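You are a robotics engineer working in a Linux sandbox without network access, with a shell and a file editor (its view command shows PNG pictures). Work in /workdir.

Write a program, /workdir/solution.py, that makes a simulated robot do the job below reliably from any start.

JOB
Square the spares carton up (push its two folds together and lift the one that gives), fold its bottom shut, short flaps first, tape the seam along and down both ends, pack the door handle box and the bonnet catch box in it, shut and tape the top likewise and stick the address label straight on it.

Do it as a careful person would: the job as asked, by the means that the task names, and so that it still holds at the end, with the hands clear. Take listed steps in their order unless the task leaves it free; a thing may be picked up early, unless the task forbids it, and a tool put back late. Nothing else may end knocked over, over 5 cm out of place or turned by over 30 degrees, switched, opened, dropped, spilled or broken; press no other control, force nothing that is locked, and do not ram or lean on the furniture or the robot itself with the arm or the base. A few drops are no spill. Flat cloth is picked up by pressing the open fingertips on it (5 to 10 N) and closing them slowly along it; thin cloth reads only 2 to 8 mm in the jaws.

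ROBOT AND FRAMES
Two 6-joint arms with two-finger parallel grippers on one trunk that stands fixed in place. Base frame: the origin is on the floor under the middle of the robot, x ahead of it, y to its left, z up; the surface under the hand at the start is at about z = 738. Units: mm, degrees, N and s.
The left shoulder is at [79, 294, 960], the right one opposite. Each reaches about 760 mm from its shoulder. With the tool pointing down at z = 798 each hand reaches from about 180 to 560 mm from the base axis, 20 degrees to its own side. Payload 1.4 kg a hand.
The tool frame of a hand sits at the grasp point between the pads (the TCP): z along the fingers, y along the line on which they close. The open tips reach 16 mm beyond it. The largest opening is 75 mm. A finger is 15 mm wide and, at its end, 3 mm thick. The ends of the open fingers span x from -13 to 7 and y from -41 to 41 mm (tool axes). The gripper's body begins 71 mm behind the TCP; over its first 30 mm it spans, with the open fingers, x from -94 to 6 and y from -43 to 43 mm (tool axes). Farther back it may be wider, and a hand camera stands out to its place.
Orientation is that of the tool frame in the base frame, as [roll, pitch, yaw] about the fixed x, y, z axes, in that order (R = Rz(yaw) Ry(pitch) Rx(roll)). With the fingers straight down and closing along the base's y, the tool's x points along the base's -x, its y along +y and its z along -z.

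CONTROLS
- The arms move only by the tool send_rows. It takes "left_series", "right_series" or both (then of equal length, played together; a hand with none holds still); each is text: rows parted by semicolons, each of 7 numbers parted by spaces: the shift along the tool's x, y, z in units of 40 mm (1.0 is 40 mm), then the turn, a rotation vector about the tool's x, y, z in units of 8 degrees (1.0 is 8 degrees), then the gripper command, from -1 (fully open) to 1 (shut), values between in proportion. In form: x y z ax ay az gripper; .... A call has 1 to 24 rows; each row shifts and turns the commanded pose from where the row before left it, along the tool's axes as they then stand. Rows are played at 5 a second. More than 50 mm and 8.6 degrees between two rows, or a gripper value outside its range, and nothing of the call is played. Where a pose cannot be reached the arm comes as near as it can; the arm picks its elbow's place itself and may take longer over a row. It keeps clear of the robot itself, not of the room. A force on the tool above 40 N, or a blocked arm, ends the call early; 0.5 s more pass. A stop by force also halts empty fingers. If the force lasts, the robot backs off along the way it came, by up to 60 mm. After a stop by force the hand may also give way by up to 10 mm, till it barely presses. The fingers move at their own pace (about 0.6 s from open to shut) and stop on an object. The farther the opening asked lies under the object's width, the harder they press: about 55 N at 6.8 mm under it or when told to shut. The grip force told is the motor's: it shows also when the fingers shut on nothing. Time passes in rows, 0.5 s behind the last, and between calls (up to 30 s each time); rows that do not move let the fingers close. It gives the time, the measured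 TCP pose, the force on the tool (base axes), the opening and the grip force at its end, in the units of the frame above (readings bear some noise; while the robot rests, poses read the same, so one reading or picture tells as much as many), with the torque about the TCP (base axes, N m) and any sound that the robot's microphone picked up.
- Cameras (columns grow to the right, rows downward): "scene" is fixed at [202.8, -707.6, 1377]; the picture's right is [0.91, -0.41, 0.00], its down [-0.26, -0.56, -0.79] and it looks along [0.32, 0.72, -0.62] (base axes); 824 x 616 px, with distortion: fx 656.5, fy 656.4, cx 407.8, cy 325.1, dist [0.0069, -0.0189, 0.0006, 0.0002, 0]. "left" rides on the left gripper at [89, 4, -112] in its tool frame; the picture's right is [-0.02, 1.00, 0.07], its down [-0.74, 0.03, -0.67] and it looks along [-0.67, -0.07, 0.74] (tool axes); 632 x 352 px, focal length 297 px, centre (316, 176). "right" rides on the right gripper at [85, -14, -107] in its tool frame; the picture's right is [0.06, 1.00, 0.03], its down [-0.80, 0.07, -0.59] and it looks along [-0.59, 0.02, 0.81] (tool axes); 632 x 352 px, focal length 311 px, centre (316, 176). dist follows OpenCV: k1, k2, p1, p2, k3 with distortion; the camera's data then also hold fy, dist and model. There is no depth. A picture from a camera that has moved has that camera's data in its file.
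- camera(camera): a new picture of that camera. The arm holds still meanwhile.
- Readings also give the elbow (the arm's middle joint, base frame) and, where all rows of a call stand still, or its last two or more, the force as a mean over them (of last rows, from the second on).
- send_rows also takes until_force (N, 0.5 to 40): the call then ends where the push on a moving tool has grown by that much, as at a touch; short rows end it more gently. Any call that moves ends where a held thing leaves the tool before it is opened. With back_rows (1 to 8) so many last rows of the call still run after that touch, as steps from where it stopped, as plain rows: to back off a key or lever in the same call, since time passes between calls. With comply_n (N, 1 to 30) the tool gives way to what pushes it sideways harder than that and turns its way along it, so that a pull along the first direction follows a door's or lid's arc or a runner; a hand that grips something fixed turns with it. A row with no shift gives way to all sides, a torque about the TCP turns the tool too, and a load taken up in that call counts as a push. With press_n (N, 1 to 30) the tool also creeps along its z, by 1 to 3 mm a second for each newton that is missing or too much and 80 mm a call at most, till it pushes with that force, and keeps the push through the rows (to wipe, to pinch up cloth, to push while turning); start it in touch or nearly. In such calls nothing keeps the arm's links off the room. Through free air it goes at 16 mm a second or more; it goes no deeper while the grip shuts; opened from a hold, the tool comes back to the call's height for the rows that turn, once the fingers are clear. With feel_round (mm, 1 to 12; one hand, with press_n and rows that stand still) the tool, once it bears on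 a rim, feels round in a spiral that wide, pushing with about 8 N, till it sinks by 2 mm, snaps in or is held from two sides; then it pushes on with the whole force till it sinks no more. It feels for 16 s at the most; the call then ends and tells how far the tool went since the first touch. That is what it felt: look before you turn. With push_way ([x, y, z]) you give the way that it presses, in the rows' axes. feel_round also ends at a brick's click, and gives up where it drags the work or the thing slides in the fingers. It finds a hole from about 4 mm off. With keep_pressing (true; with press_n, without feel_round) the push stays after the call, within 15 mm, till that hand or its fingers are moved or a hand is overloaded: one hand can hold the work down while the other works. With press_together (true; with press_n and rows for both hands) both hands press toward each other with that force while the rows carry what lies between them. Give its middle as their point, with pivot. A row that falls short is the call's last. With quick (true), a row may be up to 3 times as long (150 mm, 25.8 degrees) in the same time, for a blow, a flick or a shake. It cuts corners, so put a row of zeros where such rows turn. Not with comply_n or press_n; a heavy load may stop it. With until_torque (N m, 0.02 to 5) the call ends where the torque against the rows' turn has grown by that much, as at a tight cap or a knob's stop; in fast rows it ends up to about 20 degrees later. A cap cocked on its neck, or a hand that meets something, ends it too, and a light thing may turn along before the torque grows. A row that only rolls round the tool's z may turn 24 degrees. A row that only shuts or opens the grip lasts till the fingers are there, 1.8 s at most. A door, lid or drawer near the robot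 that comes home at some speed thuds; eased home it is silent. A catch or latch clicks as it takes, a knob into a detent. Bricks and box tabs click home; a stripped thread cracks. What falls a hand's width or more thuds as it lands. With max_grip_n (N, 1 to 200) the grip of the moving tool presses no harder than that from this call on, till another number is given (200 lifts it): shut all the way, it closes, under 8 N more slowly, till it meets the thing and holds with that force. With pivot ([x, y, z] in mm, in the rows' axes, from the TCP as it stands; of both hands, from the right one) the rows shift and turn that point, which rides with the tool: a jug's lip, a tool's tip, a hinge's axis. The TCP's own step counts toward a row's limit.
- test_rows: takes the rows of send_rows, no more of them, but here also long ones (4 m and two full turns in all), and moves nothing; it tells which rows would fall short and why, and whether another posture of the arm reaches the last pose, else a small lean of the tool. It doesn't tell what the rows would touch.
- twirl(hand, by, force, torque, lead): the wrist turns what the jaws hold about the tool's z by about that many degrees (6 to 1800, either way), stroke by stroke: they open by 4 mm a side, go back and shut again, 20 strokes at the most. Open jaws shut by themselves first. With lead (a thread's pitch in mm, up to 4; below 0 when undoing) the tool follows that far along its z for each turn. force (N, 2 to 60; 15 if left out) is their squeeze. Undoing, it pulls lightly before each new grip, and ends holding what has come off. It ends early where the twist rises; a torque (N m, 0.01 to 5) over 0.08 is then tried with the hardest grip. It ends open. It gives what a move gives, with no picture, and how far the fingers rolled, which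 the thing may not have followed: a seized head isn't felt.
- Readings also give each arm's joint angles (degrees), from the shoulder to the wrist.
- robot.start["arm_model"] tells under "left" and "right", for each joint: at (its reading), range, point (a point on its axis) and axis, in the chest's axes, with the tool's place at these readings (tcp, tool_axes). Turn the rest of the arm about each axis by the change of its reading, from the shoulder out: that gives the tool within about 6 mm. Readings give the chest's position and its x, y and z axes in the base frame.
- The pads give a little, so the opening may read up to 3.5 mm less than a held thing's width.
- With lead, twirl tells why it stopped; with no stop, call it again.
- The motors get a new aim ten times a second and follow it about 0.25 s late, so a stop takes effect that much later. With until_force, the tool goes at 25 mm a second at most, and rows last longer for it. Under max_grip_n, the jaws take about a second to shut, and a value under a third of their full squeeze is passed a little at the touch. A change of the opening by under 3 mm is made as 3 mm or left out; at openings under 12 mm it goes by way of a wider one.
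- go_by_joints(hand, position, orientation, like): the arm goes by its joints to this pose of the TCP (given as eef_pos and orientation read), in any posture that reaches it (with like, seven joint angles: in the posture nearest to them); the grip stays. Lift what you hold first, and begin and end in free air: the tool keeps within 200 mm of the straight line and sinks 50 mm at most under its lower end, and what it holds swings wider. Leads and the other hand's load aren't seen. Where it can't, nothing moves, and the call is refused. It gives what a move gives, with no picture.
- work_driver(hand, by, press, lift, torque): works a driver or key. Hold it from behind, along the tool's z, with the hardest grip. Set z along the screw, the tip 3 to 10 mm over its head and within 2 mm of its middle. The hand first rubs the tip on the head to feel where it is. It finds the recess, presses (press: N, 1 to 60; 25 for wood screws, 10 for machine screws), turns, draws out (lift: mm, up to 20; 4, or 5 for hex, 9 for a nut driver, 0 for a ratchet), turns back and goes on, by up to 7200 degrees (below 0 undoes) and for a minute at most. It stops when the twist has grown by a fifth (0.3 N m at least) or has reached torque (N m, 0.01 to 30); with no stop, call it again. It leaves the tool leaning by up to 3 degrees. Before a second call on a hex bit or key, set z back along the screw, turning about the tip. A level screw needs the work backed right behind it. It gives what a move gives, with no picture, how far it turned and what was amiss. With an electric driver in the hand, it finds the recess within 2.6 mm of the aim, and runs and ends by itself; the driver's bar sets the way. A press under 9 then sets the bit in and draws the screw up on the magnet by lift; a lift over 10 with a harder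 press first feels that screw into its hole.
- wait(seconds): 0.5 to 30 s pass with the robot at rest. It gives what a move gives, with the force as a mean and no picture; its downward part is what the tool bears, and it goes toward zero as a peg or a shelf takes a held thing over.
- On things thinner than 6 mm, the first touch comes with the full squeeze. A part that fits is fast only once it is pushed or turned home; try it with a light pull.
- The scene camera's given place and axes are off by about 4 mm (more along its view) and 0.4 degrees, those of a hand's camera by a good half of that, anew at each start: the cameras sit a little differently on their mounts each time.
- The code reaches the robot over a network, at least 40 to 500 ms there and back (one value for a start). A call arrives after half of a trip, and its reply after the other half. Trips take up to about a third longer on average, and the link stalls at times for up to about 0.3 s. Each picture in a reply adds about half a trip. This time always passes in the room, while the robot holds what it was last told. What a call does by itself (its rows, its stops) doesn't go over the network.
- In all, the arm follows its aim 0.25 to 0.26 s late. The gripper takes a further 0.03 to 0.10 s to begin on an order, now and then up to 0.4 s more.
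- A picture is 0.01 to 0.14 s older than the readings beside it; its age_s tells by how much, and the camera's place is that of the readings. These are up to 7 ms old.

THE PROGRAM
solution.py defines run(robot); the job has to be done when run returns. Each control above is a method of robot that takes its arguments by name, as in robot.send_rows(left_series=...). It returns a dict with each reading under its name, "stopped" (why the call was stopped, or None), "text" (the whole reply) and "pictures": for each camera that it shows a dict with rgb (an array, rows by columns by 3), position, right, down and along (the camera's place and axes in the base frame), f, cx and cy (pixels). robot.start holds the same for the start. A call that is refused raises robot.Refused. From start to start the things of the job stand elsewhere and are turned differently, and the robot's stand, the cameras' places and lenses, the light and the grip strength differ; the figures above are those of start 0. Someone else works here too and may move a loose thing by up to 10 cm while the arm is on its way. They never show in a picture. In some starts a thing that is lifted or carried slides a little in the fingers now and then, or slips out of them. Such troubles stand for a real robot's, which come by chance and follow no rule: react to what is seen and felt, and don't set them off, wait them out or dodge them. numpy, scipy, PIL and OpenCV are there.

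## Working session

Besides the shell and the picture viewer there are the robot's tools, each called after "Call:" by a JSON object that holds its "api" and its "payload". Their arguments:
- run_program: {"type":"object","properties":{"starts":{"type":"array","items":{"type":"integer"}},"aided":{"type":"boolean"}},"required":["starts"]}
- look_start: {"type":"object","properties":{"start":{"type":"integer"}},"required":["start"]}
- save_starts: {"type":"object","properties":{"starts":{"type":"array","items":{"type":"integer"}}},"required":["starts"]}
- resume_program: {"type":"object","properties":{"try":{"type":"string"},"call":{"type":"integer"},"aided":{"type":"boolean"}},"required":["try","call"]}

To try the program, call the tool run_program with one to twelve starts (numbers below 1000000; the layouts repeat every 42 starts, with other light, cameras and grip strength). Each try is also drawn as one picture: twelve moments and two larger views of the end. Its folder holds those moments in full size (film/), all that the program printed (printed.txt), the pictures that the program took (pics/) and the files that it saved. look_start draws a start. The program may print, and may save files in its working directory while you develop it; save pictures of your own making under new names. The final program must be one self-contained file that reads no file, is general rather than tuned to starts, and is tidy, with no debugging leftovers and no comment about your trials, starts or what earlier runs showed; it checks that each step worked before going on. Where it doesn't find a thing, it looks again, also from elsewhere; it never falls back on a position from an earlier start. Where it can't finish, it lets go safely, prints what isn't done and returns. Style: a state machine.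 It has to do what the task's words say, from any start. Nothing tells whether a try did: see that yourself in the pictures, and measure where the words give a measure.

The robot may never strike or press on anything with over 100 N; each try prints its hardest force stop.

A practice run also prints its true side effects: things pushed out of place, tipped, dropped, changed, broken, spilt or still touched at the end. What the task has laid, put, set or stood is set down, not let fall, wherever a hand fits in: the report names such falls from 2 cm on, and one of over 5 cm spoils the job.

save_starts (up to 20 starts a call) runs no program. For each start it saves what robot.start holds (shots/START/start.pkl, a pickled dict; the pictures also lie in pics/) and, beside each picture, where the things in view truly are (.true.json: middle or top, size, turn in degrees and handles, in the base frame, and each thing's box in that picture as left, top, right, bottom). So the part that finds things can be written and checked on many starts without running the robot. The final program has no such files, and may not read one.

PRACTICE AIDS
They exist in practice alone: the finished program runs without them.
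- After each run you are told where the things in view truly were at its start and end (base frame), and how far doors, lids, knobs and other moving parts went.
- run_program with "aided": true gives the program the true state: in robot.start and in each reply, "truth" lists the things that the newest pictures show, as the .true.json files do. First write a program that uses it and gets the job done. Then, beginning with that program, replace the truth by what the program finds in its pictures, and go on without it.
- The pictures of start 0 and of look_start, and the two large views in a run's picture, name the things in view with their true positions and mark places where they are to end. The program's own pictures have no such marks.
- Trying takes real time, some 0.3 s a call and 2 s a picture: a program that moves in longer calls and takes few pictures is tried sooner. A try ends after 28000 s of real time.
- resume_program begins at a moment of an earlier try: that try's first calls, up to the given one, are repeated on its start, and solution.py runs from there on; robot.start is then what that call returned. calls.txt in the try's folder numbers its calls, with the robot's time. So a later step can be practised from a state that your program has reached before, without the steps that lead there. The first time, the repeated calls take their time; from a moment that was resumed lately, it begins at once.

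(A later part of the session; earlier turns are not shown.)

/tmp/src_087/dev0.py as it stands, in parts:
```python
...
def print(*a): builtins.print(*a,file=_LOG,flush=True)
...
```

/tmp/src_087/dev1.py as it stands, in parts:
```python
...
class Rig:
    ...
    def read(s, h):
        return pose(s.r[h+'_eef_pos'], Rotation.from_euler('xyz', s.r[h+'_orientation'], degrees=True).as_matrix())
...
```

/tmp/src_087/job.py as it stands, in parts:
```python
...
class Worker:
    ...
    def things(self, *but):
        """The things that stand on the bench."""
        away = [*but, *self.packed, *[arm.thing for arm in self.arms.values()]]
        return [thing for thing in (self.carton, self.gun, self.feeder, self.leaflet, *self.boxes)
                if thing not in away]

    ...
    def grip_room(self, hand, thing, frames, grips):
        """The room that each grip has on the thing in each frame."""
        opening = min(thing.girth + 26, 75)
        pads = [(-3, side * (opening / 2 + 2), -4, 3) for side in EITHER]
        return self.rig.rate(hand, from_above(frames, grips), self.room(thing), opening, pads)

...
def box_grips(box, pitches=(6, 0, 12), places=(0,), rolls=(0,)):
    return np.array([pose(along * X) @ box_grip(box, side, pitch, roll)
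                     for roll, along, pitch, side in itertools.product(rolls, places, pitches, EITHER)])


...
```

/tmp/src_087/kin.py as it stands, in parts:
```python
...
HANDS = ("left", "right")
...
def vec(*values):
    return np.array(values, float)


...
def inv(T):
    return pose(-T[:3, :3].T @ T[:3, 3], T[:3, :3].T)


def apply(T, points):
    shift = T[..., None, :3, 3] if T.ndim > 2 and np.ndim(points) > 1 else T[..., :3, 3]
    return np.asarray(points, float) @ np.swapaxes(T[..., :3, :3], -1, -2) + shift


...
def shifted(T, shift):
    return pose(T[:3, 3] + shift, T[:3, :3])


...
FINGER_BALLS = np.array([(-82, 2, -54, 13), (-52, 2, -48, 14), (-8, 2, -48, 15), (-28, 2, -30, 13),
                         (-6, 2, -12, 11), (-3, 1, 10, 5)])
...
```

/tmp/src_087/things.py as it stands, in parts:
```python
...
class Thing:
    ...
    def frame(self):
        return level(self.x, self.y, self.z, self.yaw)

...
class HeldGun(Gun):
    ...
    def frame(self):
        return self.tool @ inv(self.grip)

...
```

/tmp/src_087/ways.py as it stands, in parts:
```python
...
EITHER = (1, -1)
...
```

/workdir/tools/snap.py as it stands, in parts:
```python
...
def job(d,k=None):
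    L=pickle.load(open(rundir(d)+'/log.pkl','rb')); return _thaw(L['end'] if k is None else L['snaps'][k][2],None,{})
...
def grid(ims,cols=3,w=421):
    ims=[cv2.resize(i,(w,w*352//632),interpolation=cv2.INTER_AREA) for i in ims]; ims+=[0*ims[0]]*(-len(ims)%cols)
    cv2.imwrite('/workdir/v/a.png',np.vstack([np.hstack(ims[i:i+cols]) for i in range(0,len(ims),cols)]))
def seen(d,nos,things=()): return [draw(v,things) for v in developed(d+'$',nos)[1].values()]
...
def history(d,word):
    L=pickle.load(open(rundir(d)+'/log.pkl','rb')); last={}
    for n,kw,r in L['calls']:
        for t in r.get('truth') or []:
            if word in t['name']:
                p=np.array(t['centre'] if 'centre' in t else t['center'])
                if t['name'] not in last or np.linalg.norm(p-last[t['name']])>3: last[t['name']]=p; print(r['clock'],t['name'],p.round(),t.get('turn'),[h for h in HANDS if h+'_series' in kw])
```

```bash
cd /workdir && sed -n 136,462p src/job.py
```

```text
    def along(self, ways, first, last, step=8):
        self.rig.follow(step, 5, **{hand: way[first:last] for hand, way in ways.items()})

    def look_over(self, thing, hands, attempt=0):
        views, turn = [], rot(Z, 55 * attempt * (-1) ** attempt)
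        for hand in hands:
            toward = unit((BASE[hand] - thing.middle) * (1, 1, 0))
            place = thing.middle + Z * (330 + 25 * attempt) + turn @ toward * thing.stand_off
            place[0] = max(place[0], 200)
            with suppress(NoRoom):
                views += self.eyes.look_at(hand, thing.middle, place, self.room(),
                                           turn @ thing.frame[:3, 0] * (thing is self.gun))
        return views + (self.eyes.look("scene") if thing is self.carton or attempt else [])

    def find_in(self, views, thing, reach=170):
        alike = [other for other in self.things() if other.name != thing.name
                 and (other is self.gun or other is self.feeder and not isinstance(thing, Carton))]
        return thing.follow([view.without(alike) for view in views], self.bench, reach,
                            self.bench.beyond() + [part for other in alike for part in other.blocks()])

    def scan(self, hand):
        """Takes pictures of all of the bench that a hand can look at."""
        views = []
        for x, y in SURVEY[hand]:
            target = vec(x, y, 760)
            place = target + 370 * Z + 150 * unit(BASE[hand] - target) * (x > 200)
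            with suppress(NoRoom):
                views += self.eyes.look_at(hand, target, place, self.room())
        return views

    def locate(self, thing, hands=HANDS):
        """Looks where a thing is now; if it is not seen, it looks again from elsewhere."""
        for attempt, reach in enumerate((170, 250, 500, 700)):
            views = self.look_over(thing, hands, attempt)
            if attempt == 3:
                views += self.scan(hands[-1])
            if views and self.find_in(views, thing, reach):
                return views
        raise Trouble(f"the {thing.name} was not found")

    def find_any_way(self, views, thing, reach):
        """Finds a thing of which it is not known on which face it lies."""
        found = [guess for guess in thing.guesses() if views and self.find_in(views, guess, reach)]
        if found:
            vars(thing).update(vars(max(found, key=lambda guess: guess.support(views)[0])))
        return bool(found)

    def locate_either_way(self):
        views = self.look_over(self.carton, HANDS)
        return views if self.find_any_way(views, self.carton, 250) else self.locate(self.carton)

    def locate_fallen(self, thing):
        """Looks from several sides where a thing has come to rest, and on which face."""
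        views, found = [], False
        for attempt in range(3):
            views += self.look_over(thing, [nearer_hand(thing)], attempt)
            if attempt == 1 and not found:
                views += self.scan("right") + self.scan("left")
            shown = [view.without([self.leaflet] + [self.carton] * (thing is self.gun)) for view in views]
            found = self.find_any_way(shown, thing, 250 if found else 700)
        if not found:
            raise Trouble(f"the {thing.name} was not found")

    def pick(self, hand, thing, grip, views, squeeze=None):
        """Takes a thing that the views have just shown, after a last look from above it. Where
        that look fails in the hand's own shadow, the views have to show the same place twice."""
        rig, seen_at = self.rig, thing.frame
        self.begin({hand: [shifted(seen_at @ grip, 65 * Z)]}, **{hand: min(thing.girth + 26, 75)})
        rig.settle(hand)
        last, now, doubted, thing.doubted = self.eyes.look(hand), copy.copy(thing), thing.doubted, None
        now.fit(last)
        if now.likeness(last) > now.sure and effort(seen_at, now.frame) < 30:
            self.find_in(views + last, thing)
        elif doubted is None or effort(doubted, seen_at) > 15:
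            thing.doubted = seen_at
            raise Trouble(f"the {thing.name} is no longer where it was")
        rig.go(10, **{hand: thing.frame @ grip})
        rig.settle(hand)
        for _ in range(2):
            rig.jaws(squeeze or thing.squeeze, **{hand: 0})
        self.arms[hand].take(thing, grip)
        if self.arms[hand].holds:
            rig.go(8, **{hand: shifted(thing.frame @ grip, 60 * Z)})
        if not self.arms[hand].holds:
            raise Trouble(f"the {thing.name} is not in the jaws as it should be")

    def put_down(self, hand, goal):
        rig, arm = self.rig, self.arms[hand]
        thing, at = arm.thing, goal @ arm.grip
        if apart(arm.aim, at)[0] > 30:
            self.travel(hand, shifted(clear_of(at), -5 * Z))
        rig.go(10, **{hand: shifted(at, 15 * Z)})
        rig.settle(hand)
        arm.point = apply(inv(arm.grip), thing.balance)
        rig.go(5, **{hand: (at, -Z * thing.weight)})
        thing.put(goal)
        thing.fallen = False
        arm.take(None)
        arm.push = NO_PUSH
        rig.jaws(**{hand: min(thing.girth + 20, 75)})
        with suppress(NoRoom):
            rig.go(12, **{hand: clear_of(at)})

    def grip_room(self, hand, thing, frames, grips):
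        """The room that each grip has on the thing in each frame."""
        opening = min(thing.girth + 26, 75)
        pads = [(-3, side * (opening / 2 + 2), -4, 3) for side in EITHER]
        return self.rig.rate(hand, from_above(frames, grips), self.room(thing), opening, pads)

    def carry(self, thing, hands, grips, goals, views):
        """Carries a thing to the first of the goals that a hand can take it to."""
        choices = []
        for hand in hands if len(goals) else ():
            here = self.grip_room(hand, thing, thing.frame, grips)
            usable = grips[here > min(6, max(here.max() - 1, -3))]
            if len(usable):
                rooms = np.minimum(self.grip_room(hand, thing, np.array(goals), usable), 10)
                for first in np.flatnonzero(rooms.max(1) > 2)[:1]:
                    best = rooms[first].argmax()
                    choices.append((first, hand, usable[best], np.array(goals)[rooms[:, best] > 2]))
        if choices:
            _, hand, grip, goals = min(choices)
            self.pick(hand, thing, grip, views)
            for goal in goals[::1 + len(goals) // 4]:
                with suppress(NoRoom):
                    return self.put_down(hand, goal)
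            raise Trouble(f"the {thing.name} could not be set down")
        raise NoRoom(f"no hand can carry the {thing.name} to a free place")

    def drag(self, thing, tracks, **presses):
        """Draws a thing by fingertips that press on it, each along its track."""
        ways = self.plan_both(lambda hand, *option: dragging_way(hand, tracks[hand], presses[hand], *option),
                              DRAGGING, dragging_cost, thing, tracks)
        self.begin(ways)
        self.along(ways, 1, -2)
        self.rig.steer({hand: way[-3] for hand, way in ways.items()}, NO_PUSH)
        self.along(ways, -2, None)

    def draw_nearer(self, thing, grips, hands=HANDS):
        """Hooks a fingertip over a thing's far edge, and draws it a short way toward where it can be gripped."""
        span = vec(*range(-240, 241, 20))
        goals = self.bench.places(thing.x + span, thing.y + span, [thing.yaw])
        goals = goals[(room_for(thing.outline(), goals, self.bench.beyond()) > 10) & (effort(thing.frame, goals) > 30)]
        gripped = np.max([self.grip_room(hand, thing, goals, grips).max(1) for hand in hands], 0) > 14
        first = nearer_hand(thing)
        for goal in sorted(goals[gripped], key=lambda goal: np.abs(apply(inv(goal), thing.middle)) @ (2, 1, 0)):
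            gaps = room_for(thing.outline(), np.linspace(thing.frame, goal, 12), self.blocks(thing))
            toward = unit(goal[:3, 3] - thing.frame[:3, 3])
            hooks = thing.hooks(-toward @ thing.frame[:3, :3]) if gaps.min() >= min(8, gaps[0] - 2) else ()
            for (hook, press), hand in itertools.product(hooks, (first, other_hand(first))):
                with suppress(NoRoom):
                    self.drag(thing, {hand: [apply(thing.frame, hook) + far * toward for far in (0, 55)]},
                              **{hand: press})
                    return thing.put(shifted(thing.frame, 40 * toward))
        raise NoRoom(f"the {thing.name} is out of reach")

    def park(self, box, zones, packer):
        """Puts a box outside some zones, if it can be where the hand that is to pack it can take it."""
        with_fingers = patch(-box.size / 2 - 20 * Y, box.size / 2 + 20 * Y)
        grips = box_grips(box, (0, 8, 15, 22, 30, 45), (0, 18, -18), (0, 12, -12))
        goals = self.bench.places(range(200, 720, 20), range(-200, 420, 20), range(0, 360, 20))
        goals = goals[room_for(box.outline(), goals, zones + self.bench.beyond()) > 8]
        goals = goals[room_for(with_fingers, goals, self.blocks(box)) > 8]
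        handy = self.grip_room(packer, box, goals, box_grips(box)).max(1) > 12
        for _ in range(7):
            views = self.locate(box, [nearer_hand(box)])
            with suppress(NoRoom):
                return self.carry(box, HANDS, grips, goals[np.argsort(effort(box.frame, goals) - 1000 * handy)], views)
            self.draw_nearer(box, grips)
        raise Trouble(f"the {box.name} could not be moved")

    def gun_sweep(self, top, grip):
        """The balls of the right arm and the gun on their way down the carton's near end."""
        arm = copy.copy(self.arms["right"])
        arm.take(self.gun, grip)
        return arm.sweeps(taping_way(top, grip, TAPE_DOWN[::4] + TAPE_CUT + TAPE_LEAVE))

    def stand_for(self, work, movable=()):
        """Where the carton is to stand for some work; it keeps to the right of things yet to be moved."""
        def room(frame):
            blocks = self.room(self.carton, *movable)
            inside = apply(inv(self.bench.frame), frame[:3, 3])[0] - 88
            least = 9 + min(inside, room_for(patch(*GROUND[work]), frame, self.blocks(self.carton, *movable)))
            for carton in (Carton.standing(frame, 0), Carton.standing(frame, 90)):
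                if least > -5:
                    least = min(least, *[self.best_room(*move, blocks) for move in moves_of(work, carton)])
                if least > -5 and work == "tape":
                    least = min(least, self.best_room("left", partial(steadying_way, carton.top), PRESSING,
                                                      blocks, 0, self.gun_sweep(carton.top, TAPING_GRIP)))
            return least

        x, y, yaws = STANDS[work]
        liked = self.bench.at(x, y - 60 * bool(movable), yaws[0])
        frames = sorted(self.bench.places(range(x - 15, x + 61, 15), range(y - 120, y + 21, 20), yaws),
                        key=partial(effort, liked))
        if apart(liked, self.carton.frame)[0] < 45 and min(yaws) - 3 < self.carton.yaw < max(yaws) + 3:
            frames.insert(0, self.carton.frame)
        return first_good(frames, room, 9)

    def room_to_slide(self, goal):
        return min(self.best_room(hand, partial(sliding_way, self.carton, goal, hand), SLIDING,
                                  self.room(self.carton)) for hand in HANDS)

    def slide(self, goal):
        """Slides the standing carton between the fingertips, and looks where it has got to."""
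        carton = self.carton
        for _ in range(4):
            if effort(carton.frame, goal) < 20:
                return
            stop = first_good([blend(carton.frame, goal, part) for part in (1, .5, .3)], self.room_to_slide, 5)
            ways = self.plan_both(partial(sliding_way, carton, stop), SLIDING,
                                  lambda hand, side, tilt, lean: abs(abs(lean) - 25) / 3 + 9 * (tilt < 30))
            self.begin(ways)
            self.along(ways, 1, 4)
            self.rig.steer({hand: way[3] for hand, way in ways.items()}, stop[:3, 0])
            carton.put(stop)
            self.along(ways, 4, None)
            self.locate(carton)
        if effort(carton.frame, goal) > 35:
            raise Trouble("the carton does not slide where it should")

    def crease(self):
        """Folds the long flaps in: first the far one, which then keeps the short flaps down."""
        def make(hand, *option):
            return creasing_way(carton.hinge(sides[hand]), getattr(carton, sides[hand]), hand == "right", *option)

        carton, sides = self.carton, {"left": "back", "right": "front"}
        ways = self.plan_both(make, CREASING, lambda hand, side, lean: 0.6 * abs(lean))
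        self.begin(ways)
        for hand, ready in (("left", 1), ("right", 10)):
            self.along(ways, max(ready - 2, 0), ready + 1)
            self.rig.bend(hand, ways[hand][ready:ready + 7], -carton.hinge(sides[hand])[:3, 1])
        self.rig.wait(12)
        carton.back = carton.front = 50.0
        self.along(ways, -3, None, 12)

    def gun_places(self, ways, zones=()):
        """Places for the gun, clear of the work and of some zones, where the right hand has room
        for one of some ways that are given in the gun's frame. The nearest come first."""
        zones = [*zones, *[block(frame, (-200, -170, 0), (200, 135, 100)) for frame in self.stands.values()]]
        goals = self.bench.places(range(180, 520, 20), range(-800, -340, 20), range(-45, 100, 5))
        goals = goals[room_for(patch((-100, -50), (130, 50)), goals, self.bench.beyond()) > 0]
        goals = goals[room_for(self.gun.outline(), goals, zones + self.blocks(self.gun)) > 12]
        goals = goals[self.room_at_gun(goals, ways).max(1) > 14]
        return sorted(goals, key=partial(effort, self.gun.frame))[:100]

    def room_at_gun(self, frames, ways):
        return np.stack([self.rig.rate("right", frames[..., None, :, :] @ way, self.room(self.gun), 48)
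                         for way in ways], -1)

    def move_gun(self, places, views):
        """Carries the gun to one of some places, or else draws it to where that may be done."""
        gun, grips = self.gun, gun_grips(self.gun)
        try:
            self.carry(gun, ["right"], grips, places, views)
        except NoRoom:
            self.draw_nearer(gun, grips[:12], ["right"])

    def flip_gun(self, views):
        """Turns over the gun that lies plate up: it swings down in a loose grip, and is laid
        down to the other side. Where there is no room for that, the gun is moved first."""
        gun, rig, arm = self.gun, self.rig, self.arms["right"]
        options = list(itertools.product(*HOISTING))
        ups = ON_BACK @ np.array([hoisting_way(*option) for option in options])
        rooms = self.room_at_gun(gun.frame[None], ups).reshape(-1, len(HOISTING[2]))
        for (side, pitch), room in zip(itertools.product(*HOISTING[:2]), rooms):
            downs = [hoisting_way(-side, 47 - pitch, lean) for lean in HOISTING[2]]
            if room.max() > 4 and (goals := self.gun_places(downs)):
                break
        else:
            return self.move_gun(self.gun_places(ups[:len(HOISTING[2])]), views)
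        up = ON_BACK @ hoisting_way(side, pitch, HOISTING[2][np.minimum(room, 12).argmax()])
        down = goals[0] @ downs[np.minimum(self.room_at_gun(goals[0][None], downs), 14).argmax()][::-1]
        self.pick("right", gun, up[1], views, 10)
        rig.follow(10, 5, right=list(gun.frame @ up[2:]))
        rig.jaws(30, right=0)
        gun.lie = 0
        gun.put(goals[0])
        arm.take(gun, gun_grip(-side, 102 - pitch, along=-122))
        self.travel("right", down[0])
        arm.take(None)
        rig.follow(8, 5, right=[(station, 2 * Z) for station in down[1:-1]])
        rig.jaws(right=48)
        rig.go(12, right=down[-1])

    def back_off(self):
        """Eases all pushes, draws the hands clear and sets down what they still hold."""
        rig = self.rig
        for hand, arm in reversed(self.arms.items()):
            if arm.thing and not arm.holds:
                below = arm.place @ inv(arm.grip)
                arm.thing.put(self.bench.at(*below[:2, 3], heading(below[:3, 0])))
                arm.thing.fallen = True
                arm.take(None)
            with suppress(Trouble):
                rig.swing(hand, [arm.read_joints + arm.offsets])
                if not arm.thing and arm.width > arm.opening + 1:
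                    rig.jaws(**{hand: min(arm.width + 15, 75)})
        for hand, arm in self.arms.items():
            ways = np.array([[shifted(arm.aim, 70 * unit(up * Z - back * arm.aim[:3, 2]))]
                             for up, back in ((0, 1), (1, 1), (1, 0))])
            room = rig.rate(hand, ways, self.room(), arm.width, arm.held,
                            self.arms[other_hand(hand)].balls())
            with suppress(Trouble):
                rig.go(10, **{hand: ways[room.argmax(), 0]})
                rig.realign(hand)
        for hand, arm in self.arms.items():
            if arm.thing:
                self.put_down(hand, arm.thing.frame)


def box_grips(box, pitches=(6, 0, 12), places=(0,), rolls=(0,)):
    return np.array([pose(along * X) @ box_grip(box, side, pitch, roll)
                     for roll, along, pitch, side in itertools.product(rolls, places, pitches, EITHER)])


# ---------------------------------------------------------------- the job

STEPS = ("square the carton", "fold the bottom", "tape the bottom", "pack the door handle box",
         "pack the bonnet catch box", "fold the top", "tape the top", "stick the label on straight",
         "put the tape gun back")
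MENDING = ("recover", "fetch_gun")
GO_BACK = {"stand_up": "fold_short", "tape": "check_tape", "check_tape": "take_gun", "check_pack": "pack",
           "arrange": "pack", "sweep": "check_pack", "peel": "make_way", "label": "check_label", "check_label": "make_way"}


class Job(Worker):
```

```bash
cd /workdir && sed -n 1,60p tools/snap.py | cut -c1-170; awk '/\[?1[5-9]:/ || 1' runs/087_start217/out.txt | sed -n '/15:/,/24:/p' | cut -c1-190 | head -70
```

```text
"""J=job('059',k): the Job of a snapshot (k=None: end), offline"""
import sys,pickle,glob,os,time
exec(open('/workdir/tools/off.py').read())
for _n in ('ways','job'): exec(compile(open('/workdir/src/%s.py'%_n).read(),'/workdir/src/%s.py'%_n,'exec'))
_h=open('/workdir/src/hooks.py').read(); exec(_h[_h.index('def _thaw'):_h.index('class _Rec')])
def job(d,k=None):
    L=pickle.load(open(rundir(d)+'/log.pkl','rb')); return _thaw(L['end'] if k is None else L['snaps'][k][2],None,{})
def why(J,hand,T,blocks,opening=0,held=()):
    q,m=J.arms[hand].solve(T); b=arm_balls(hand,q,opening,held); g=np.array([gaps_to_blocks(b,[k]) for k in blocks+TRUNK])[:,1:-4]; i,j=np.unravel_index(g.argmin(),g.shap
    return 'q %s margin %.0f gap %.0f block %d/%d ball %d'%(q.round(),m,g.min(),i,len(blocks),j+1)
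def trace(d,k,t0,t1,frame='frame',least=0):
    """tips in the carton frame of snapshot k, with true wall/flap angles"""
    J=job(d,k); L=pickle.load(open(rundir(d)+'/log.pkl','rb')); C=getattr(J.carton,frame) if isinstance(frame,str) else frame
    for n,kw,r in L['calls']:
        H=[h for h in HANDS if h+'_series' in kw]
        if t0<=r.get('clock',0)<=t1 and H and max(np.linalg.norm(r[h+'_force']) for h in H)>least:
            for h in H: J.arms[h].read(r)
            print(r['clock'],*['%s%d %s F%s'%(h[0],kw[h+'_series'].count(';')+1,apply(inv(C)@J.arms[h].place,J.arms[h].point).round().astype(int),(vec(*r[h+'_force'])@C[:
def grid(ims,cols=3,w=421):
    ims=[cv2.resize(i,(w,w*352//632),interpolation=cv2.INTER_AREA) for i in ims]; ims+=[0*ims[0]]*(-len(ims)%cols)
    cv2.imwrite('/workdir/v/a.png',np.vstack([np.hstack(ims[i:i+cols]) for i in range(0,len(ims),cols)]))
def seen(d,nos,things=()): return [draw(v,things) for v in developed(d+'$',nos)[1].values()]
np.set_printoptions(precision=1,suppress=True,linewidth=170)
def tipped(r,C):
    for t in r.get('truth') or []:
        if t['name'].endswith(' wall'):
            w=-unit(t['axis'])@C[:3,:3]; return 'T%s'%np.degrees(np.arcsin(w[:2]*np.sign(w[2]))).round().astype(int) if .5<abs(w[2])<.9993 else ''
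    return ''
def spans(state,pat='06[1-9]*'):
    for d in sorted(glob.glob('/workdir/runs/'+pat)):
        try: S=pickle.load(open(d+'/log.pkl','rb'))['snaps']
        except Exception: continue
        for k,s in enumerate(S[:-1]):
            if s[0]==state: yield d.split('/')[-1]+'$',k,s[1],S[k+1][1]
def best(J,hand,make,options,room,show=True,**k):
    O=list(itertools.product(*options)); W=np.array([poses_of(make(*o)) for o in O]); r=J.rig.rate(hand,W,room,**k); o=r.argmax()
    each=[J.rig.rate(hand,T[None,None],room,**k)[0] for T in W[o]]; i=int(np.argmin(each))
    if show: print(hand,O[o],'room %.0f at %d:'%(r[o],i),why(J,hand,W[o][i],room,k.get('opening',0)))
    return W[o]
def cmds(d,k,h):
    L=pickle.load(open(rundir(d)+'/log.pkl','rb')); J=job(d,k); T=J.arms[h].command; t0=L['snaps'][k][1]
    for n,kw,r in L['calls']:
        if r.get('clock',0)>t0+.01 and n=='go_by_joints' and kw['hand']==h: T=pose(kw['position'],Rotation.from_euler('xyz',kw['orientation'],degrees=True).as_matrix())
        if r.get('clock',0)>t0+.01 and h+'_series' in kw:
            for row in kw[h+'_series'].split(';'):
                v=np.array(row.split(),float); T=T@pose(v[:3]*40,from_rotvec(v[3:6]*8))
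            J.arms[h].read(r); yield r,T,J.arms[h].reading
def history(d,word):
    L=pickle.load(open(rundir(d)+'/log.pkl','rb')); last={}
    for n,kw,r in L['calls']:
        for t in r.get('truth') or []:
            if word in t['name']:
                p=np.array(t['centre'] if 'centre' in t else t['center'])
                if t['name'] not in last or np.linalg.norm(p-last[t['name']])>3: last[t['name']]=p; print(r['clock'],t['name'],p.round(),t.get('turn'),[h for h in HANDS i
```

```bash
cd /workdir && grep -n "" runs/087_start217/out.txt | awk -F: '$1>40 && $1<100' | cut -c1-170; cat > /tmp/a.py <<'EOF'
exec(open('/workdir/tools/snap.py').read())
history('087_start217$','label'); history('087_start217$','bonnet')
EOF
python3 /tmp/a.py
```

```text
41:  ! 742.9 heard: rip
42:  ! 758.6 heard: rip
43:  ! 760.6 heard: rip
44:  ! 762.0 heard: snap
45:11 check_tape t797 cpu97
46:  see carton #81 (412 -101 -43) err [1 1 1] -0.3 skew 86/88 rblf 87/90 99/90 99/90 102/90 0.93
47:  tape #82 [20. 24. 23. 20. 20.] top min 18 nan 1 [14. 14. 14. 13. 14.]
48:12 turn t822 cpu101
49:  see carton #85 (400 -86 -55) err [1 0 1] -0.5 skew 88/88 rblf 93/90 99/90 99/90 102/90 0.94
50:13 check_turn t882 cpu106
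51:  see carton #88 (426 -66 -65) err [2 2 3] -0.8 skew 93/92 rblf 0/-0 6/1 3/-0 0/1 0.93
52:  see carton #88 (469 -49 -66) err [45 19 27] -1.1 skew 87/92 rblf 0/-0 0/1 0/-0 0/1 0.92
53:  felt [ 17. -14.  29.]
54:14 pack t911 cpu111
55:  see door h #89 (362 130 -59) err [2 0 0] 0.5  0.41
56:  see door h #90 (361 128 -59) err [ 1 -2  0] 0.4  0.44
57:15 check_pack t958 cpu113
58:  see carton #93 (426 -66 -66) err [1 2 3] -1.0 skew 93/92 rblf 0/-0 3/1 3/-0 0/1 0.70
59:  see door h #93 (467 -69 -65) err [ 6 -8 -7] 0.6  0.37
60:16 pack t976 cpu120
61:  see bonnet #94 (520 86 -73) err [0 0 0] -0.5  0.34
62:17 arrange t979 cpu120
63:  see carton #97 (436 -229 -76) err [1 2 3] -1.5 skew 93/92 rblf 0/-0 3/1 3/-0 0/1 0.65
64:  see bonnet #98 (521 85 -73) err [ 1 -2  0] 0.1  0.36
65:  see bonnet #99 (520 83 -72) err [ 0 -3  0] 0.4  0.47
66:arrange: the bonnet catch box is not in the jaws as it should be
67:18 recover t1049 cpu131
68:  see bonnet #100 (519 84 -72) err [ 0 -2  0] 0.5  0.37
69:  see bonnet #100 (519 87 104) err [-1  1  0] -3.5  0.28 lie 90
70:  see bonnet #102 (519 84 -73) err [ 0 -2  0] 0.3  0.39
71:  see bonnet #102 (520 86 -74) err [1 0 0] -0.8  0.34 lie 90
72:  see bonnet #104 (519 84 -73) err [ 0 -2  0] 0.1  0.38
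73:  see bonnet #104 (521 85 -72) err [ 1 -1  0] 0.9  0.34 lie 90
74:  see carton #107 (438 -229 -76) err [2 3 3] -1.9 skew 93/92 rblf 0/-0 3/1 3/-0 0/1 0.61
75:  see carton #107 (475 -224 -75) err [39  8 27] -0.2 skew 87/92 rblf 0/-0 0/1 0/-0 0/1 0.58
76:19 pack t1088 cpu143
77:  see bonnet #108 (522 85 -73) err [ 2 -2  0] -0.2  0.35
78:20 arrange t1093 cpu143
79:  see bonnet #109 (521 85 -73) err [ 1 -1  0] 0.0  0.35
80:  see bonnet #110 (520 82 -72) err [ 0 -4  0] 0.5  0.48
81:arrange: the bonnet catch box is not in the jaws as it should be
82:21 recover t1118 cpu147
83:  see bonnet #111 (520 85 -72) err [ 0 -1  0] 0.5  0.41
84:  see bonnet #111 (520 86 103) err [1 0 0] -4.5  0.32 lie 90
85:  see bonnet #113 (519 84 -73) err [ 0 -2  0] -0.0  0.39
86:  see bonnet #113 (521 85 -73) err [ 1 -1  0] -0.2  0.36 lie 90
87:  see bonnet #115 (520 85 -73) err [ 1 -2  0] -0.2  0.39
88:  see bonnet #115 (521 85 -72) err [ 1 -1  0] 0.7  0.30 lie 90
89:  see carton #118 (437 -230 -76) err [1 2 3] -1.1 skew 91/92 rblf 0/-0 3/1 3/-0 0/1 0.70
90:  see carton #118 (477 -222 -72) err [41 10 27] 2.5 skew 87/92 rblf 0/-0 0/1 0/-0 0/1 0.66
91:22 pack t1158 cpu160
92:  see bonnet #119 (522 85 -73) err [ 2 -1  0] -0.4  0.35
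93:23 arrange t1163 cpu160
94:  see bonnet #120 (522 85 -73) err [ 2 -1  0] -0.0  0.36
95:  see bonnet #121 (520 83 -72) err [ 0 -3  0] 0.7  0.47
96:arrange: the bonnet catch box is not in the jaws as it should be
97:24 recover t1188 cpu164
98:  see bonnet #122 (519 85 -72) err [ 0 -1  0] 0.5  0.36
99:  see bonnet #122 (519 87 105) err [-1  1  0] -2.0  0.28 lie 90
2.4 address label [630.  76. 813.] None ['left']
78.0 label feeder [656.  75. 775.] None ['right']
1047.2 address label [630.  76. 821.] None ['left']
1053.3 address label [630.  76. 813.] None ['left']
1115.8 address label [630.  76. 821.] None ['left']
1119.8 address label [630.  76. 813.] None ['left']
1186.1 address label [630.  76. 822.] None ['left']
1192.2 address label [630.  76. 813.] None ['left']
1254.6 address label [630.  76. 821.] None ['left']
1258.9 address label [630.  76. 813.] None ['left']
1323.6 address label [630.  76. 820.] None ['left']
1328.6 address label [630.  76. 813.] None ['left']
1392.5 address label [630.  76. 821.] None ['left']
1399.0 address label [630.  76. 813.] None ['left']
1460.5 address label [632.  76. 822.] None ['left']
1462.7 address label [635.  76. 826.] None ['left']
1466.1 address label [644.  85. 836.] None ['left']
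1468.3 address label [617.  82. 858.] None ['left']
1471.9 address label [547. 127. 947.] None ['left']
1473.1 address label [497. 127. 905.] None ['left']
1474.1 address label [500. 121. 904.] None []
1476.2 address label [578. 180. 925.] None ['left']
1477.2 address label [574. 180. 923.] None []
1478.4 address label [570. 171. 921.] None []
1481.5 address label [565. 176. 920.] None ['right']
1482.6 address label [564. 173. 920.] None []
1488.2 address label [565. 176. 920.] None ['right']
1491.8 address label [561. 174. 920.] None ['right']
1494.8 address label [565. 174. 920.] None ['right']
1499.1 address label [ 268.  240. 1039.] None ['left']
1500.2 address label [ 266.  235. 1038.] None []
1502.7 address label [ 485.  149. 1005.] None ['left']
1503.8 address label [ 482.  152. 1005.] None []
1505.7 address label [ 364.  -34. 1007.] None ['left']
1506.7 address label [ 367.  -28. 1006.] None []
1509.7 address label [496.  21. 975.] None ['left']
1510.8 address label [491.  11. 974.] None []Traceback (most recent call last):
  File "/tmp/a.py", line 2, in <module>
    history('087_start217$','label'); history('087_start217$','bonnet')
    ~~~~~~~^^^^^^^^^^^^^^^^^^^^^^^^^
  File "<string>", line 54, in history
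KeyError: 'clock'
```

View /workdir/runs/087_start217/film.png

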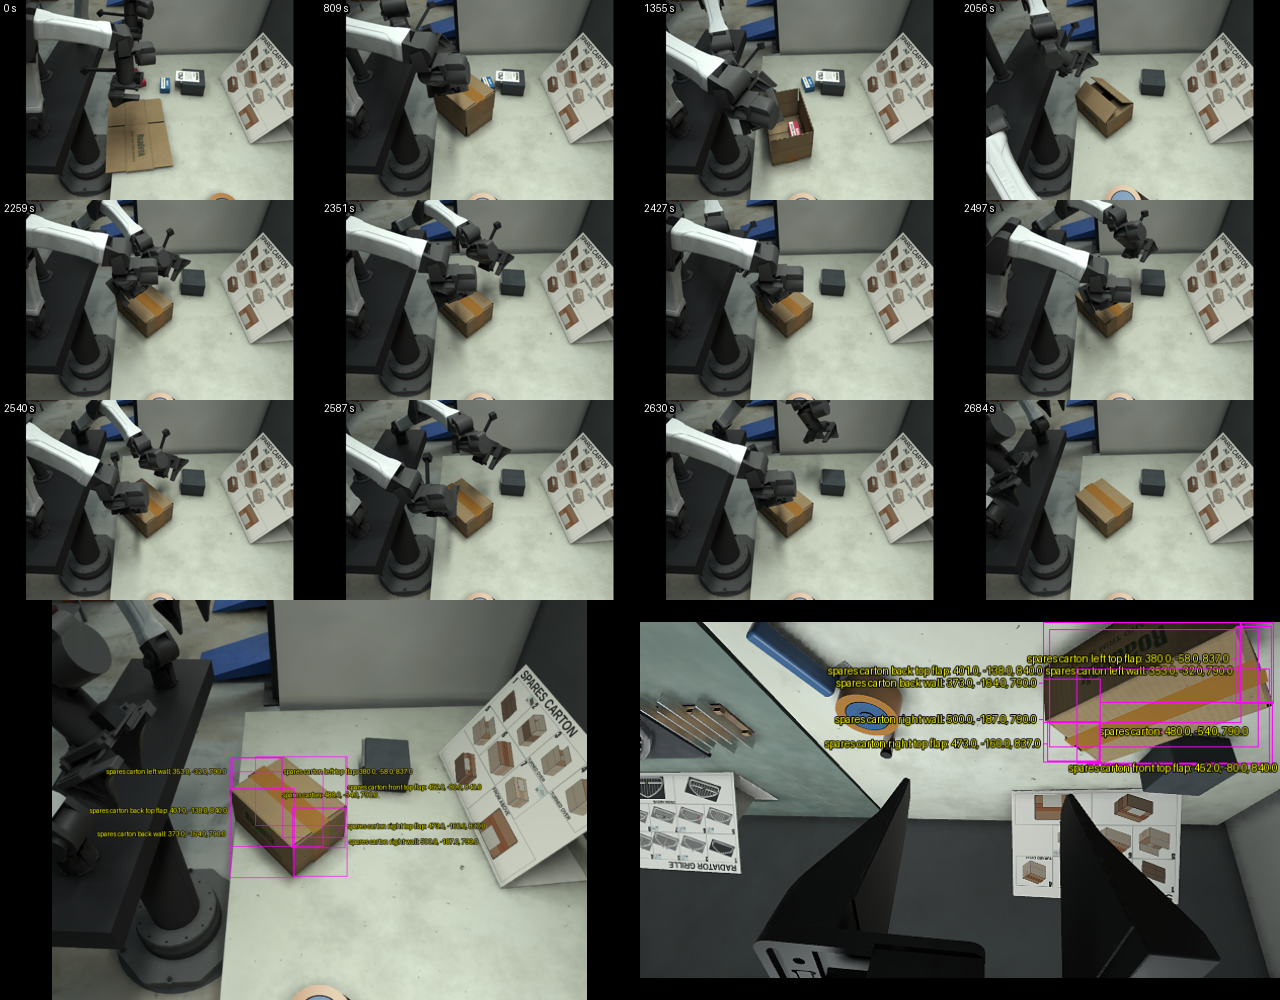

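```bash
cd /workdir && sh c.sh t1030:1056 "" 087_start217 | cut -c1-200; grep -n "def holds" -B1 -A6 src/rig.py; grep -n "def take" -A14 src/rig.py; sed -n '/^class Feeder/,/^class /p' src/things.py; sed -n '/^def box_grip/,/^def /p' src/ways.py;  sed -n '/^def arm_balls/,/^def /p' src/kin.py; grep -n "HAND_BALLS\b.*=" -A12 src/kin.py
```

```text
544 send 1030.2 l1 (451 101 966) F(1 -0 0) w75.1 g0  
545 send 1033.6 r14 (215 -317 1084) F(0 -1 -0) w75.1 g0  
546 send 1036.3 l11 (528 83 842) F(1 0 1) w75.1 g0  
547 send 1037.1 l1 (530 83 839) F(-0 0 -0) w75.1 g0  
548 wait 1038.2  
550 send 1040.5 l7 (565 70 823) F(-0 0 5) w75.1 g0  
551 send 1041.6 l3 (565 68 820) F(-1 0 9) w75.1 g0  
552 send 1047.2 l1 (564 64 830) F(-5 4 15) w11.5 g19  
553 send 1048.0 l1 (563 63 830) F(-5 3 16) w11.5 g18  
554 wait 1049.0  
555 send 1049.8 r1 (215 -316 1085) F(-0 -0 -0) w75.1 g0  
556 send 1051.2 l4 (559 65 838) F(-5 4 5) w0.0 g7  
557 send 1053.3 l8 (562 64 898) F(1 -0 -1) w0.0 g7  
558 go_b 1054.1  
77-    @property
78:    def holds(self):
79-        return bool(self.thing) and abs(self.width + 1 - self.thing.girth) < 9
80-
81-    @property
82-    def lag(self):
83-        """From where the point that pushes is, to where it should be."""
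84-        return apply(self.aim, self.point) - apply(self.place, self.point)
57:    def take(self, thing, grip=None):
58-        """Notes what the hand holds, by which grip, and from which point it then pushes."""
59-        self.thing, self.grip, self.held, self.point = thing, grip, (), TIP
60-        if thing:
61-            balls = thing.balls()
62-            self.held = np.c_[apply(inv(grip), balls[:, :3]), balls[:, 3]]
63-            self.point = apply(inv(grip), thing.point)
64-
65-    @property
66-    def aim(self):
67-        return link_frames(self.hand, self.joints)[-1]
68-
69-    @property
70-    def place(self):
71-        return link_frames(self.hand, self.read_joints + self.offsets)[-1]
--
100:    def takes(self, postures, poses):
101-        """Whether the arm takes just these postures for their poses, with room to spare."""
102-        q, margin = self.solve(poses)
103-        return (np.abs(q - postures).max(-1) < 1) & (margin > 6)
104-
105-    def load(self, q, push):
106-        """The motors' torque for a push and for the weight of what is held."""
107-        tool = link_frames(self.hand, q)[-1]
108-        torque = jacobian(self.hand, q, apply(tool, self.point))[:, :3] @ push
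109-        if self.thing:
110-            balance = apply(tool @ inv(self.grip), self.thing.balance)
111-            torque += jacobian(self.hand, q, balance)[:, 2] * self.thing.weight
112-        return torque
113-
114-    def command_for(self, q, push):
class Feeder(Thing):
    """The feeder with the label, whose free end points along -y."""

    name, size, sure = "address label", (120, 118, 75), 0.35
    label_end, loaded = vec(0, -83, 75), True

    def blocks(self):
        return super().blocks() + [block(self.frame, (-38, -83, 0), (38, 0, 75))] * self.loaded

    def parts(self):
        return [(slab((-59, -51, 0), (59, 58, 73)), "dark"),
                (slab((-38, -83, 75), (38, 31, 75)), "pale")]


class Label(Thing):
def box_grip(box, side, pitch, roll):
    """A hand that holds a box across its width, near its top, in the box's frame."""
    return pose(Z * (box.size[2] - 7), rot(X, roll) @ rot(Z, 90 - 90 * side) @ rot(Y, -pitch) @ TOOL_DOWN)


def in_carton(carton, box, end, x, y, z, pitch, lean):
def arm_balls(hand, q, opening, held=()):
    """The balls of an arm; the fingertips come last, after those of what it holds."""
    frames = link_frames(hand, q)
    fingers = np.repeat(FINGER_BALLS + vec(0, opening / 2, 0, 0), 2, 0)
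    fingers[::2, 1] *= -1
    groups = list(LINK_BALLS.items()) + [(6, np.vstack([np.reshape(held, (-1, 4)), fingers]))]
    centres = np.concatenate([apply(frames[i], np.array(b)[:, :3]) for i, b in groups], -2)
    return centres, np.concatenate([np.array(b)[:, 3] for _, b in groups])


def shunned(balls):
```

```bash
cd /workdir && cat > /tmp/a.py <<'EOF'
exec(open('/workdir/tools/snap.py').read())
J=job('087_start217$',18)
grid(seen('087_start217',[98,99,100,110],[]),2,632)
EOF
python3 /tmp/a.py
```

```text
(no output)
```

View /workdir/v/a.png

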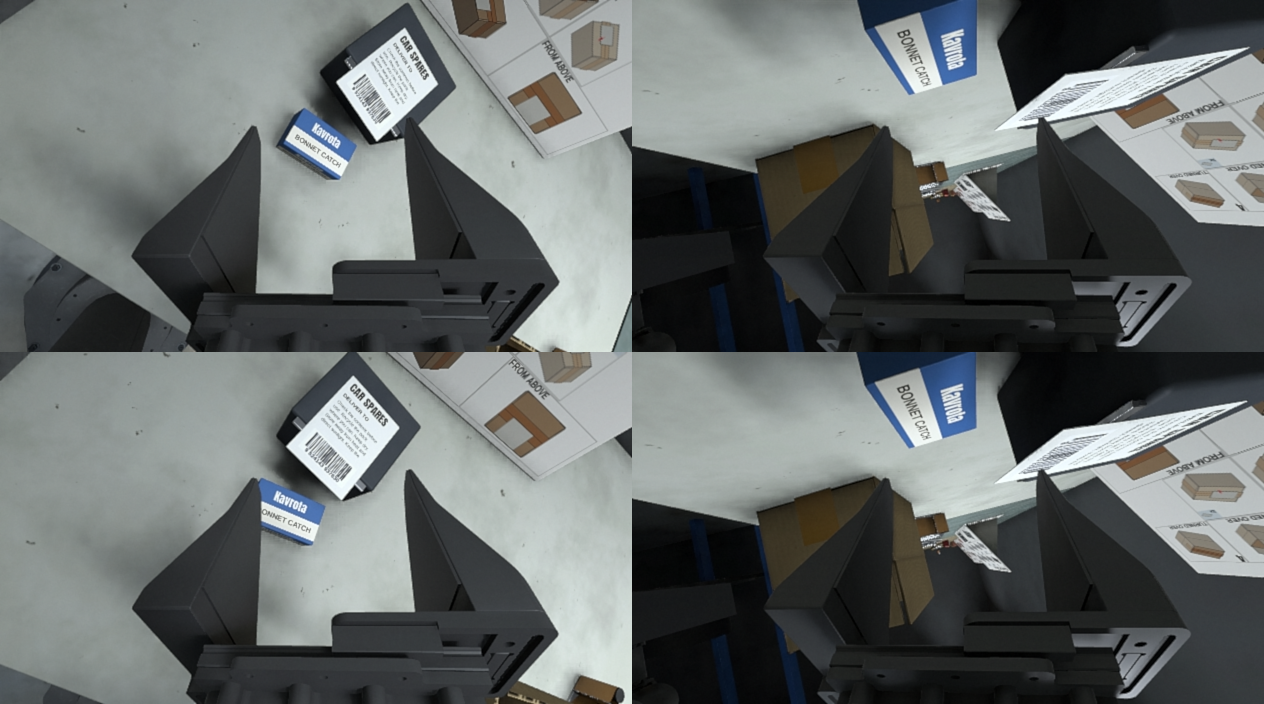

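```bash
cd /workdir && cat > /tmp/a.py <<'EOF'
exec(open('/workdir/tools/snap.py').read())
J=job('087_start217$',20)
box=[b for b in J.things() if 'bonnet' in b.name][0]
print(box.size, box.frame[:3,3], box.yaw, J.feeder.frame[:3,3], J.feeder.yaw)
P=((0, 8, 15, 22, 30, 45), (0, 18, -18), (0, 12, -12))
grips = box_grips(box, *P); O=list(itertools.product(P[2],P[1],P[0],EITHER))
for h in HANDS:
    r=J.grip_room(h,box,box.frame,grips); i=np.argsort(-r)[:6]; print(h,[(O[k],round(r[k],1)) for k in i])
    T=box.frame@grips[i[0]]
    for t in np.linspace(0,1,6):
        TT=shifted(T,65*t*Z); print(round(t,1), [apply(inv(J.feeder.frame)@TT,vec(0,s*40,10)).round() for s in (1,-1)])
print(FINGER_BALLS)
EOF
python3 /tmp/a.py; sed -n '/^class SmallBox/,/^class /p' src/things.py; sed -n '/    def room_to_pack/,/    def label_way/p' src/job.py; grep -n "def clearance" -A12 src/rig.py
```

```text
[78.3 47.8 35. ] [521.6  84.6 730.9] -73.13583949042095 [639.2  88.2 731.1] -92.60800374170059
left [((12, -18, 45, 1), np.float64(0.0)), ((12, -18, 30, 1), np.float64(-3.8)), ((12, -18, 22, 1), np.float64(-5.9)), ((12, 0, 45, 1), np.float64(-6.0)), ((-12, -18, 15, 1), np.float64(-6.0)), ((-12, -18, 0, -1), np.float64(-6.8))]
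0.0 [array([-15., -83.,  29.]), array([  11., -156.,   13.])]
0.2 [array([-15., -83.,  42.]), array([  11., -156.,   26.])]
0.4 [array([-15., -83.,  55.]), array([  11., -156.,   39.])]
0.6 [array([-15., -83.,  68.]), array([  11., -156.,   52.])]
0.8 [array([-15., -83.,  81.]), array([  11., -156.,   65.])]
1.0 [array([-15., -83.,  94.]), array([  11., -156.,   78.])]
right [((12, 18, 0, 1), np.float64(-9.1)), ((12, 18, 22, -1), np.float64(-9.1)), ((12, -18, 30, -1), np.float64(-9.1)), ((12, 0, 30, -1), np.float64(-9.2)), ((12, 18, 30, -1), np.float64(-9.6)), ((12, 0, 22, -1), np.float64(-11.6))]
0.0 [array([ 12., -72.,  26.]), array([  38., -146.,   10.])]
0.2 [array([ 12., -72.,  39.]), array([  38., -146.,   23.])]
0.4 [array([ 12., -72.,  52.]), array([  38., -146.,   36.])]
0.6 [array([ 12., -72.,  65.]), array([  38., -146.,   49.])]
0.8 [array([ 12., -72.,  78.]), array([  38., -146.,   62.])]
1.0 [array([ 12., -72.,  91.]), array([  38., -146.,   75.])]
[[-82   2 -54  13]
 [-52   2 -48  14]
 [ -8   2 -48  15]
 [-28   2 -30  13]
 [ -6   2 -12  11]
 [ -3   1  10   5]]
class SmallBox(Thing):
    """A coloured box with a white band along its top. On any other face it is taken as square."""

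    sure, weight, squeeze, lies = 0.15, 1.5, 20, (0, 90)

    def __init__(self, name, colour, length, proportions):
        super().__init__()
        self.name, self.colour, self.length, self.proportions = name, colour, length, proportions

    @property
    def size(self):
        return self.length * vec(1, *([np.mean(self.proportions)] * 2 if self.lie else self.proportions))

    @property
    def girth(self):
        return self.size[1]

    def hooks(self, away):
        """Where a fingertip can draw it from about the side given, and how hard it presses."""
        face = np.sign(away) * np.eye(3)[np.abs(away).argmax()]
        return [(face * (self.size / 2 + 20) + Z * self.size[2], 2.5)]

    def parts(self):
        body = slab((-.5, -.5, 0), (.5, .5, 1)) * self.size, "some " + self.colour
        band = slab((-.48, -.42, 1), (.48, -.02, 1)) * self.size, "any"
        return [body] if self.lie else [body, band]

    def search(self, views, reach, others=()):
        def merit(frame):
            self.put(frame)
            return self.support(views)[0]

        super().search(views, reach, others)
        self.put(max([self.frame @ level(x, y, 0, yaw) for x in (-15, 0, 15)
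                      for y in range(-49, 50, 7) for yaw in (0, 180)], key=merit))


class Feeder(Thing):
    def room_to_pack(self, frame, hand):
        """The room that a hand has to take the next box and pack it, with the carton in a frame."""
        box = self.waiting[0]
        with self.carton_at(frame):
            room = self.grip_room(hand, box, box.frame, box_grips(box)).max()
            if room < 2:
                return room
            return min(room, self.best_room(hand, partial(packing_way, self.carton, box, not self.packed), PACKING,
                                            self.room(self.carton), box.girth) - 5)

    def arrange(self):
        """Slides the carton to where a hand can pack the next box, or else moves the box too."""
        carton = self.carton
        frames = self.free_stands(range(350, 441, 30), range(-230, 11, 40), (-50, -75)) + [carton.frame]
        choice = first_good(list(itertools.product(frames, HANDS)), lambda choice: self.room_to_pack(*choice), 10)
        if self.room_to_pack(*choice) > 5 and effort(carton.frame, choice[0]) > 20:
            self.slide(choice[0])
            return "pack"
        self.slide(min(frames, key=lambda frame: max(frame[1, 3], -215)))
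        try:
            self.park(self.waiting[0], [block(carton.frame, (-160, -90, 0), (160, 90, 100))], "right")
        except NoRoom:
            self.waiting.reverse()
        return "pack"

    def pack(self):
        """Puts the next box into the carton."""
        carton, rig, box = self.carton, self.rig, self.waiting[0]
        views, grips = self.locate(box, [nearer_hand(box)]), box_grips(box)
        if carton.contains(box):
            return "check_pack"
        hand = max(HANDS, key=partial(self.room_to_pack, carton.frame))
        if self.room_to_pack(carton.frame, hand) < 2:
            return "arrange"
        way = self.plan(hand, partial(packing_way, carton, box, not self.packed), PACKING, [carton], opening=box.girth,
                        cost=lambda end, pitch, lean: (pitch + abs(lean)) / 3)
        self.pick(hand, box, first_good(grips, lambda grip: self.grip_room(hand, box, box.frame, grip[None])[0], 7), views)
        self.travel(hand, way[0])
        rig.settle(hand)
        rig.follow(10, 5, **{hand: way[1:-1] + [(way[-1], -3.5 * Z)]})
        if self.arms[hand].lag[2] < -22:
            raise Trouble(f"the {box.name} does not go down into the carton")
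        box.put(way[-1] @ inv(self.arms[hand].grip))
        box.fallen = False
        self.arms[hand].take(None)
        self.arms[hand].push = -2 * Z
        rig.jaws(**{hand: self.arms[hand].width + 10})
        rig.follow(12, 5, **{hand: way[::-1]})
        return "check_pack"

    def check_pack(self):
        """Looks whether the box lies in the carton."""
        carton, box = self.carton, self.waiting[0]
        if not any(self.find_in([view], box) and carton.contains(box) for view in self.locate(carton)[:-1]):
            box.fallen = True
            raise Trouble(f"the {box.name} is not seen in the carton")
        if box.fallen and not self.packed and apply(inv(carton.frame) @ box.frame, box.outline())[:, 1].min() < 12:
            return "sweep"
        self.packed.append(self.waiting.pop(0))
        self.done.add(f"pack the {box.name}")
        return "pack" if self.waiting else "fold_short"

    def sweep(self):
        """Pushes the first box, which has fallen into the carton, aside to make room for the second."""
        carton, box = self.carton, self.waiting[0]
        make, box.fallen = partial(sweeping_way, carton, box), False
        hand = max(HANDS, key=lambda hand: self.best_room(hand, make, PACKING, self.room(carton)))
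        ways = {hand: self.plan(hand, make, PACKING, [carton], cost=lambda end, pitch, lean: (pitch + abs(lean)) / 3)}
        self.begin(ways)
        self.rig.settle(hand)
        self.along(ways, 1, None, 10)
        return "check_pack"

    def label_way(self, side, pitch, slant):
286:    def clearance(self, hand, q, blocks, opening, held, other, touching=False):
287-        """The least gap of each posture; with touching, the fingertips are left out."""
288-        balls = arm_balls(hand, q, opening, held)
289-        gaps = gaps_to_blocks(balls, blocks + TRUNK)
290-        upper, lower = [(balls[0][..., part, :], balls[1][part])
291-                        for part in (slice(0, 4), slice(11, None))]
292-        gap = np.minimum(gaps[..., 1:-4 if touching else None].min(-1),
293-                         gap_between(upper, lower) - 10)
294-        return gap if other is None else np.minimum(gap, gap_between(shunned(balls), other) - 15)
295-
296-    def rate(self, hand, poses, blocks, opening=0, held=(), other=None):
297-        """For each row of poses, the least room that it leaves, in mm or in degrees of a joint."""
298-        q, room = self.arms[hand].solve(poses)
```

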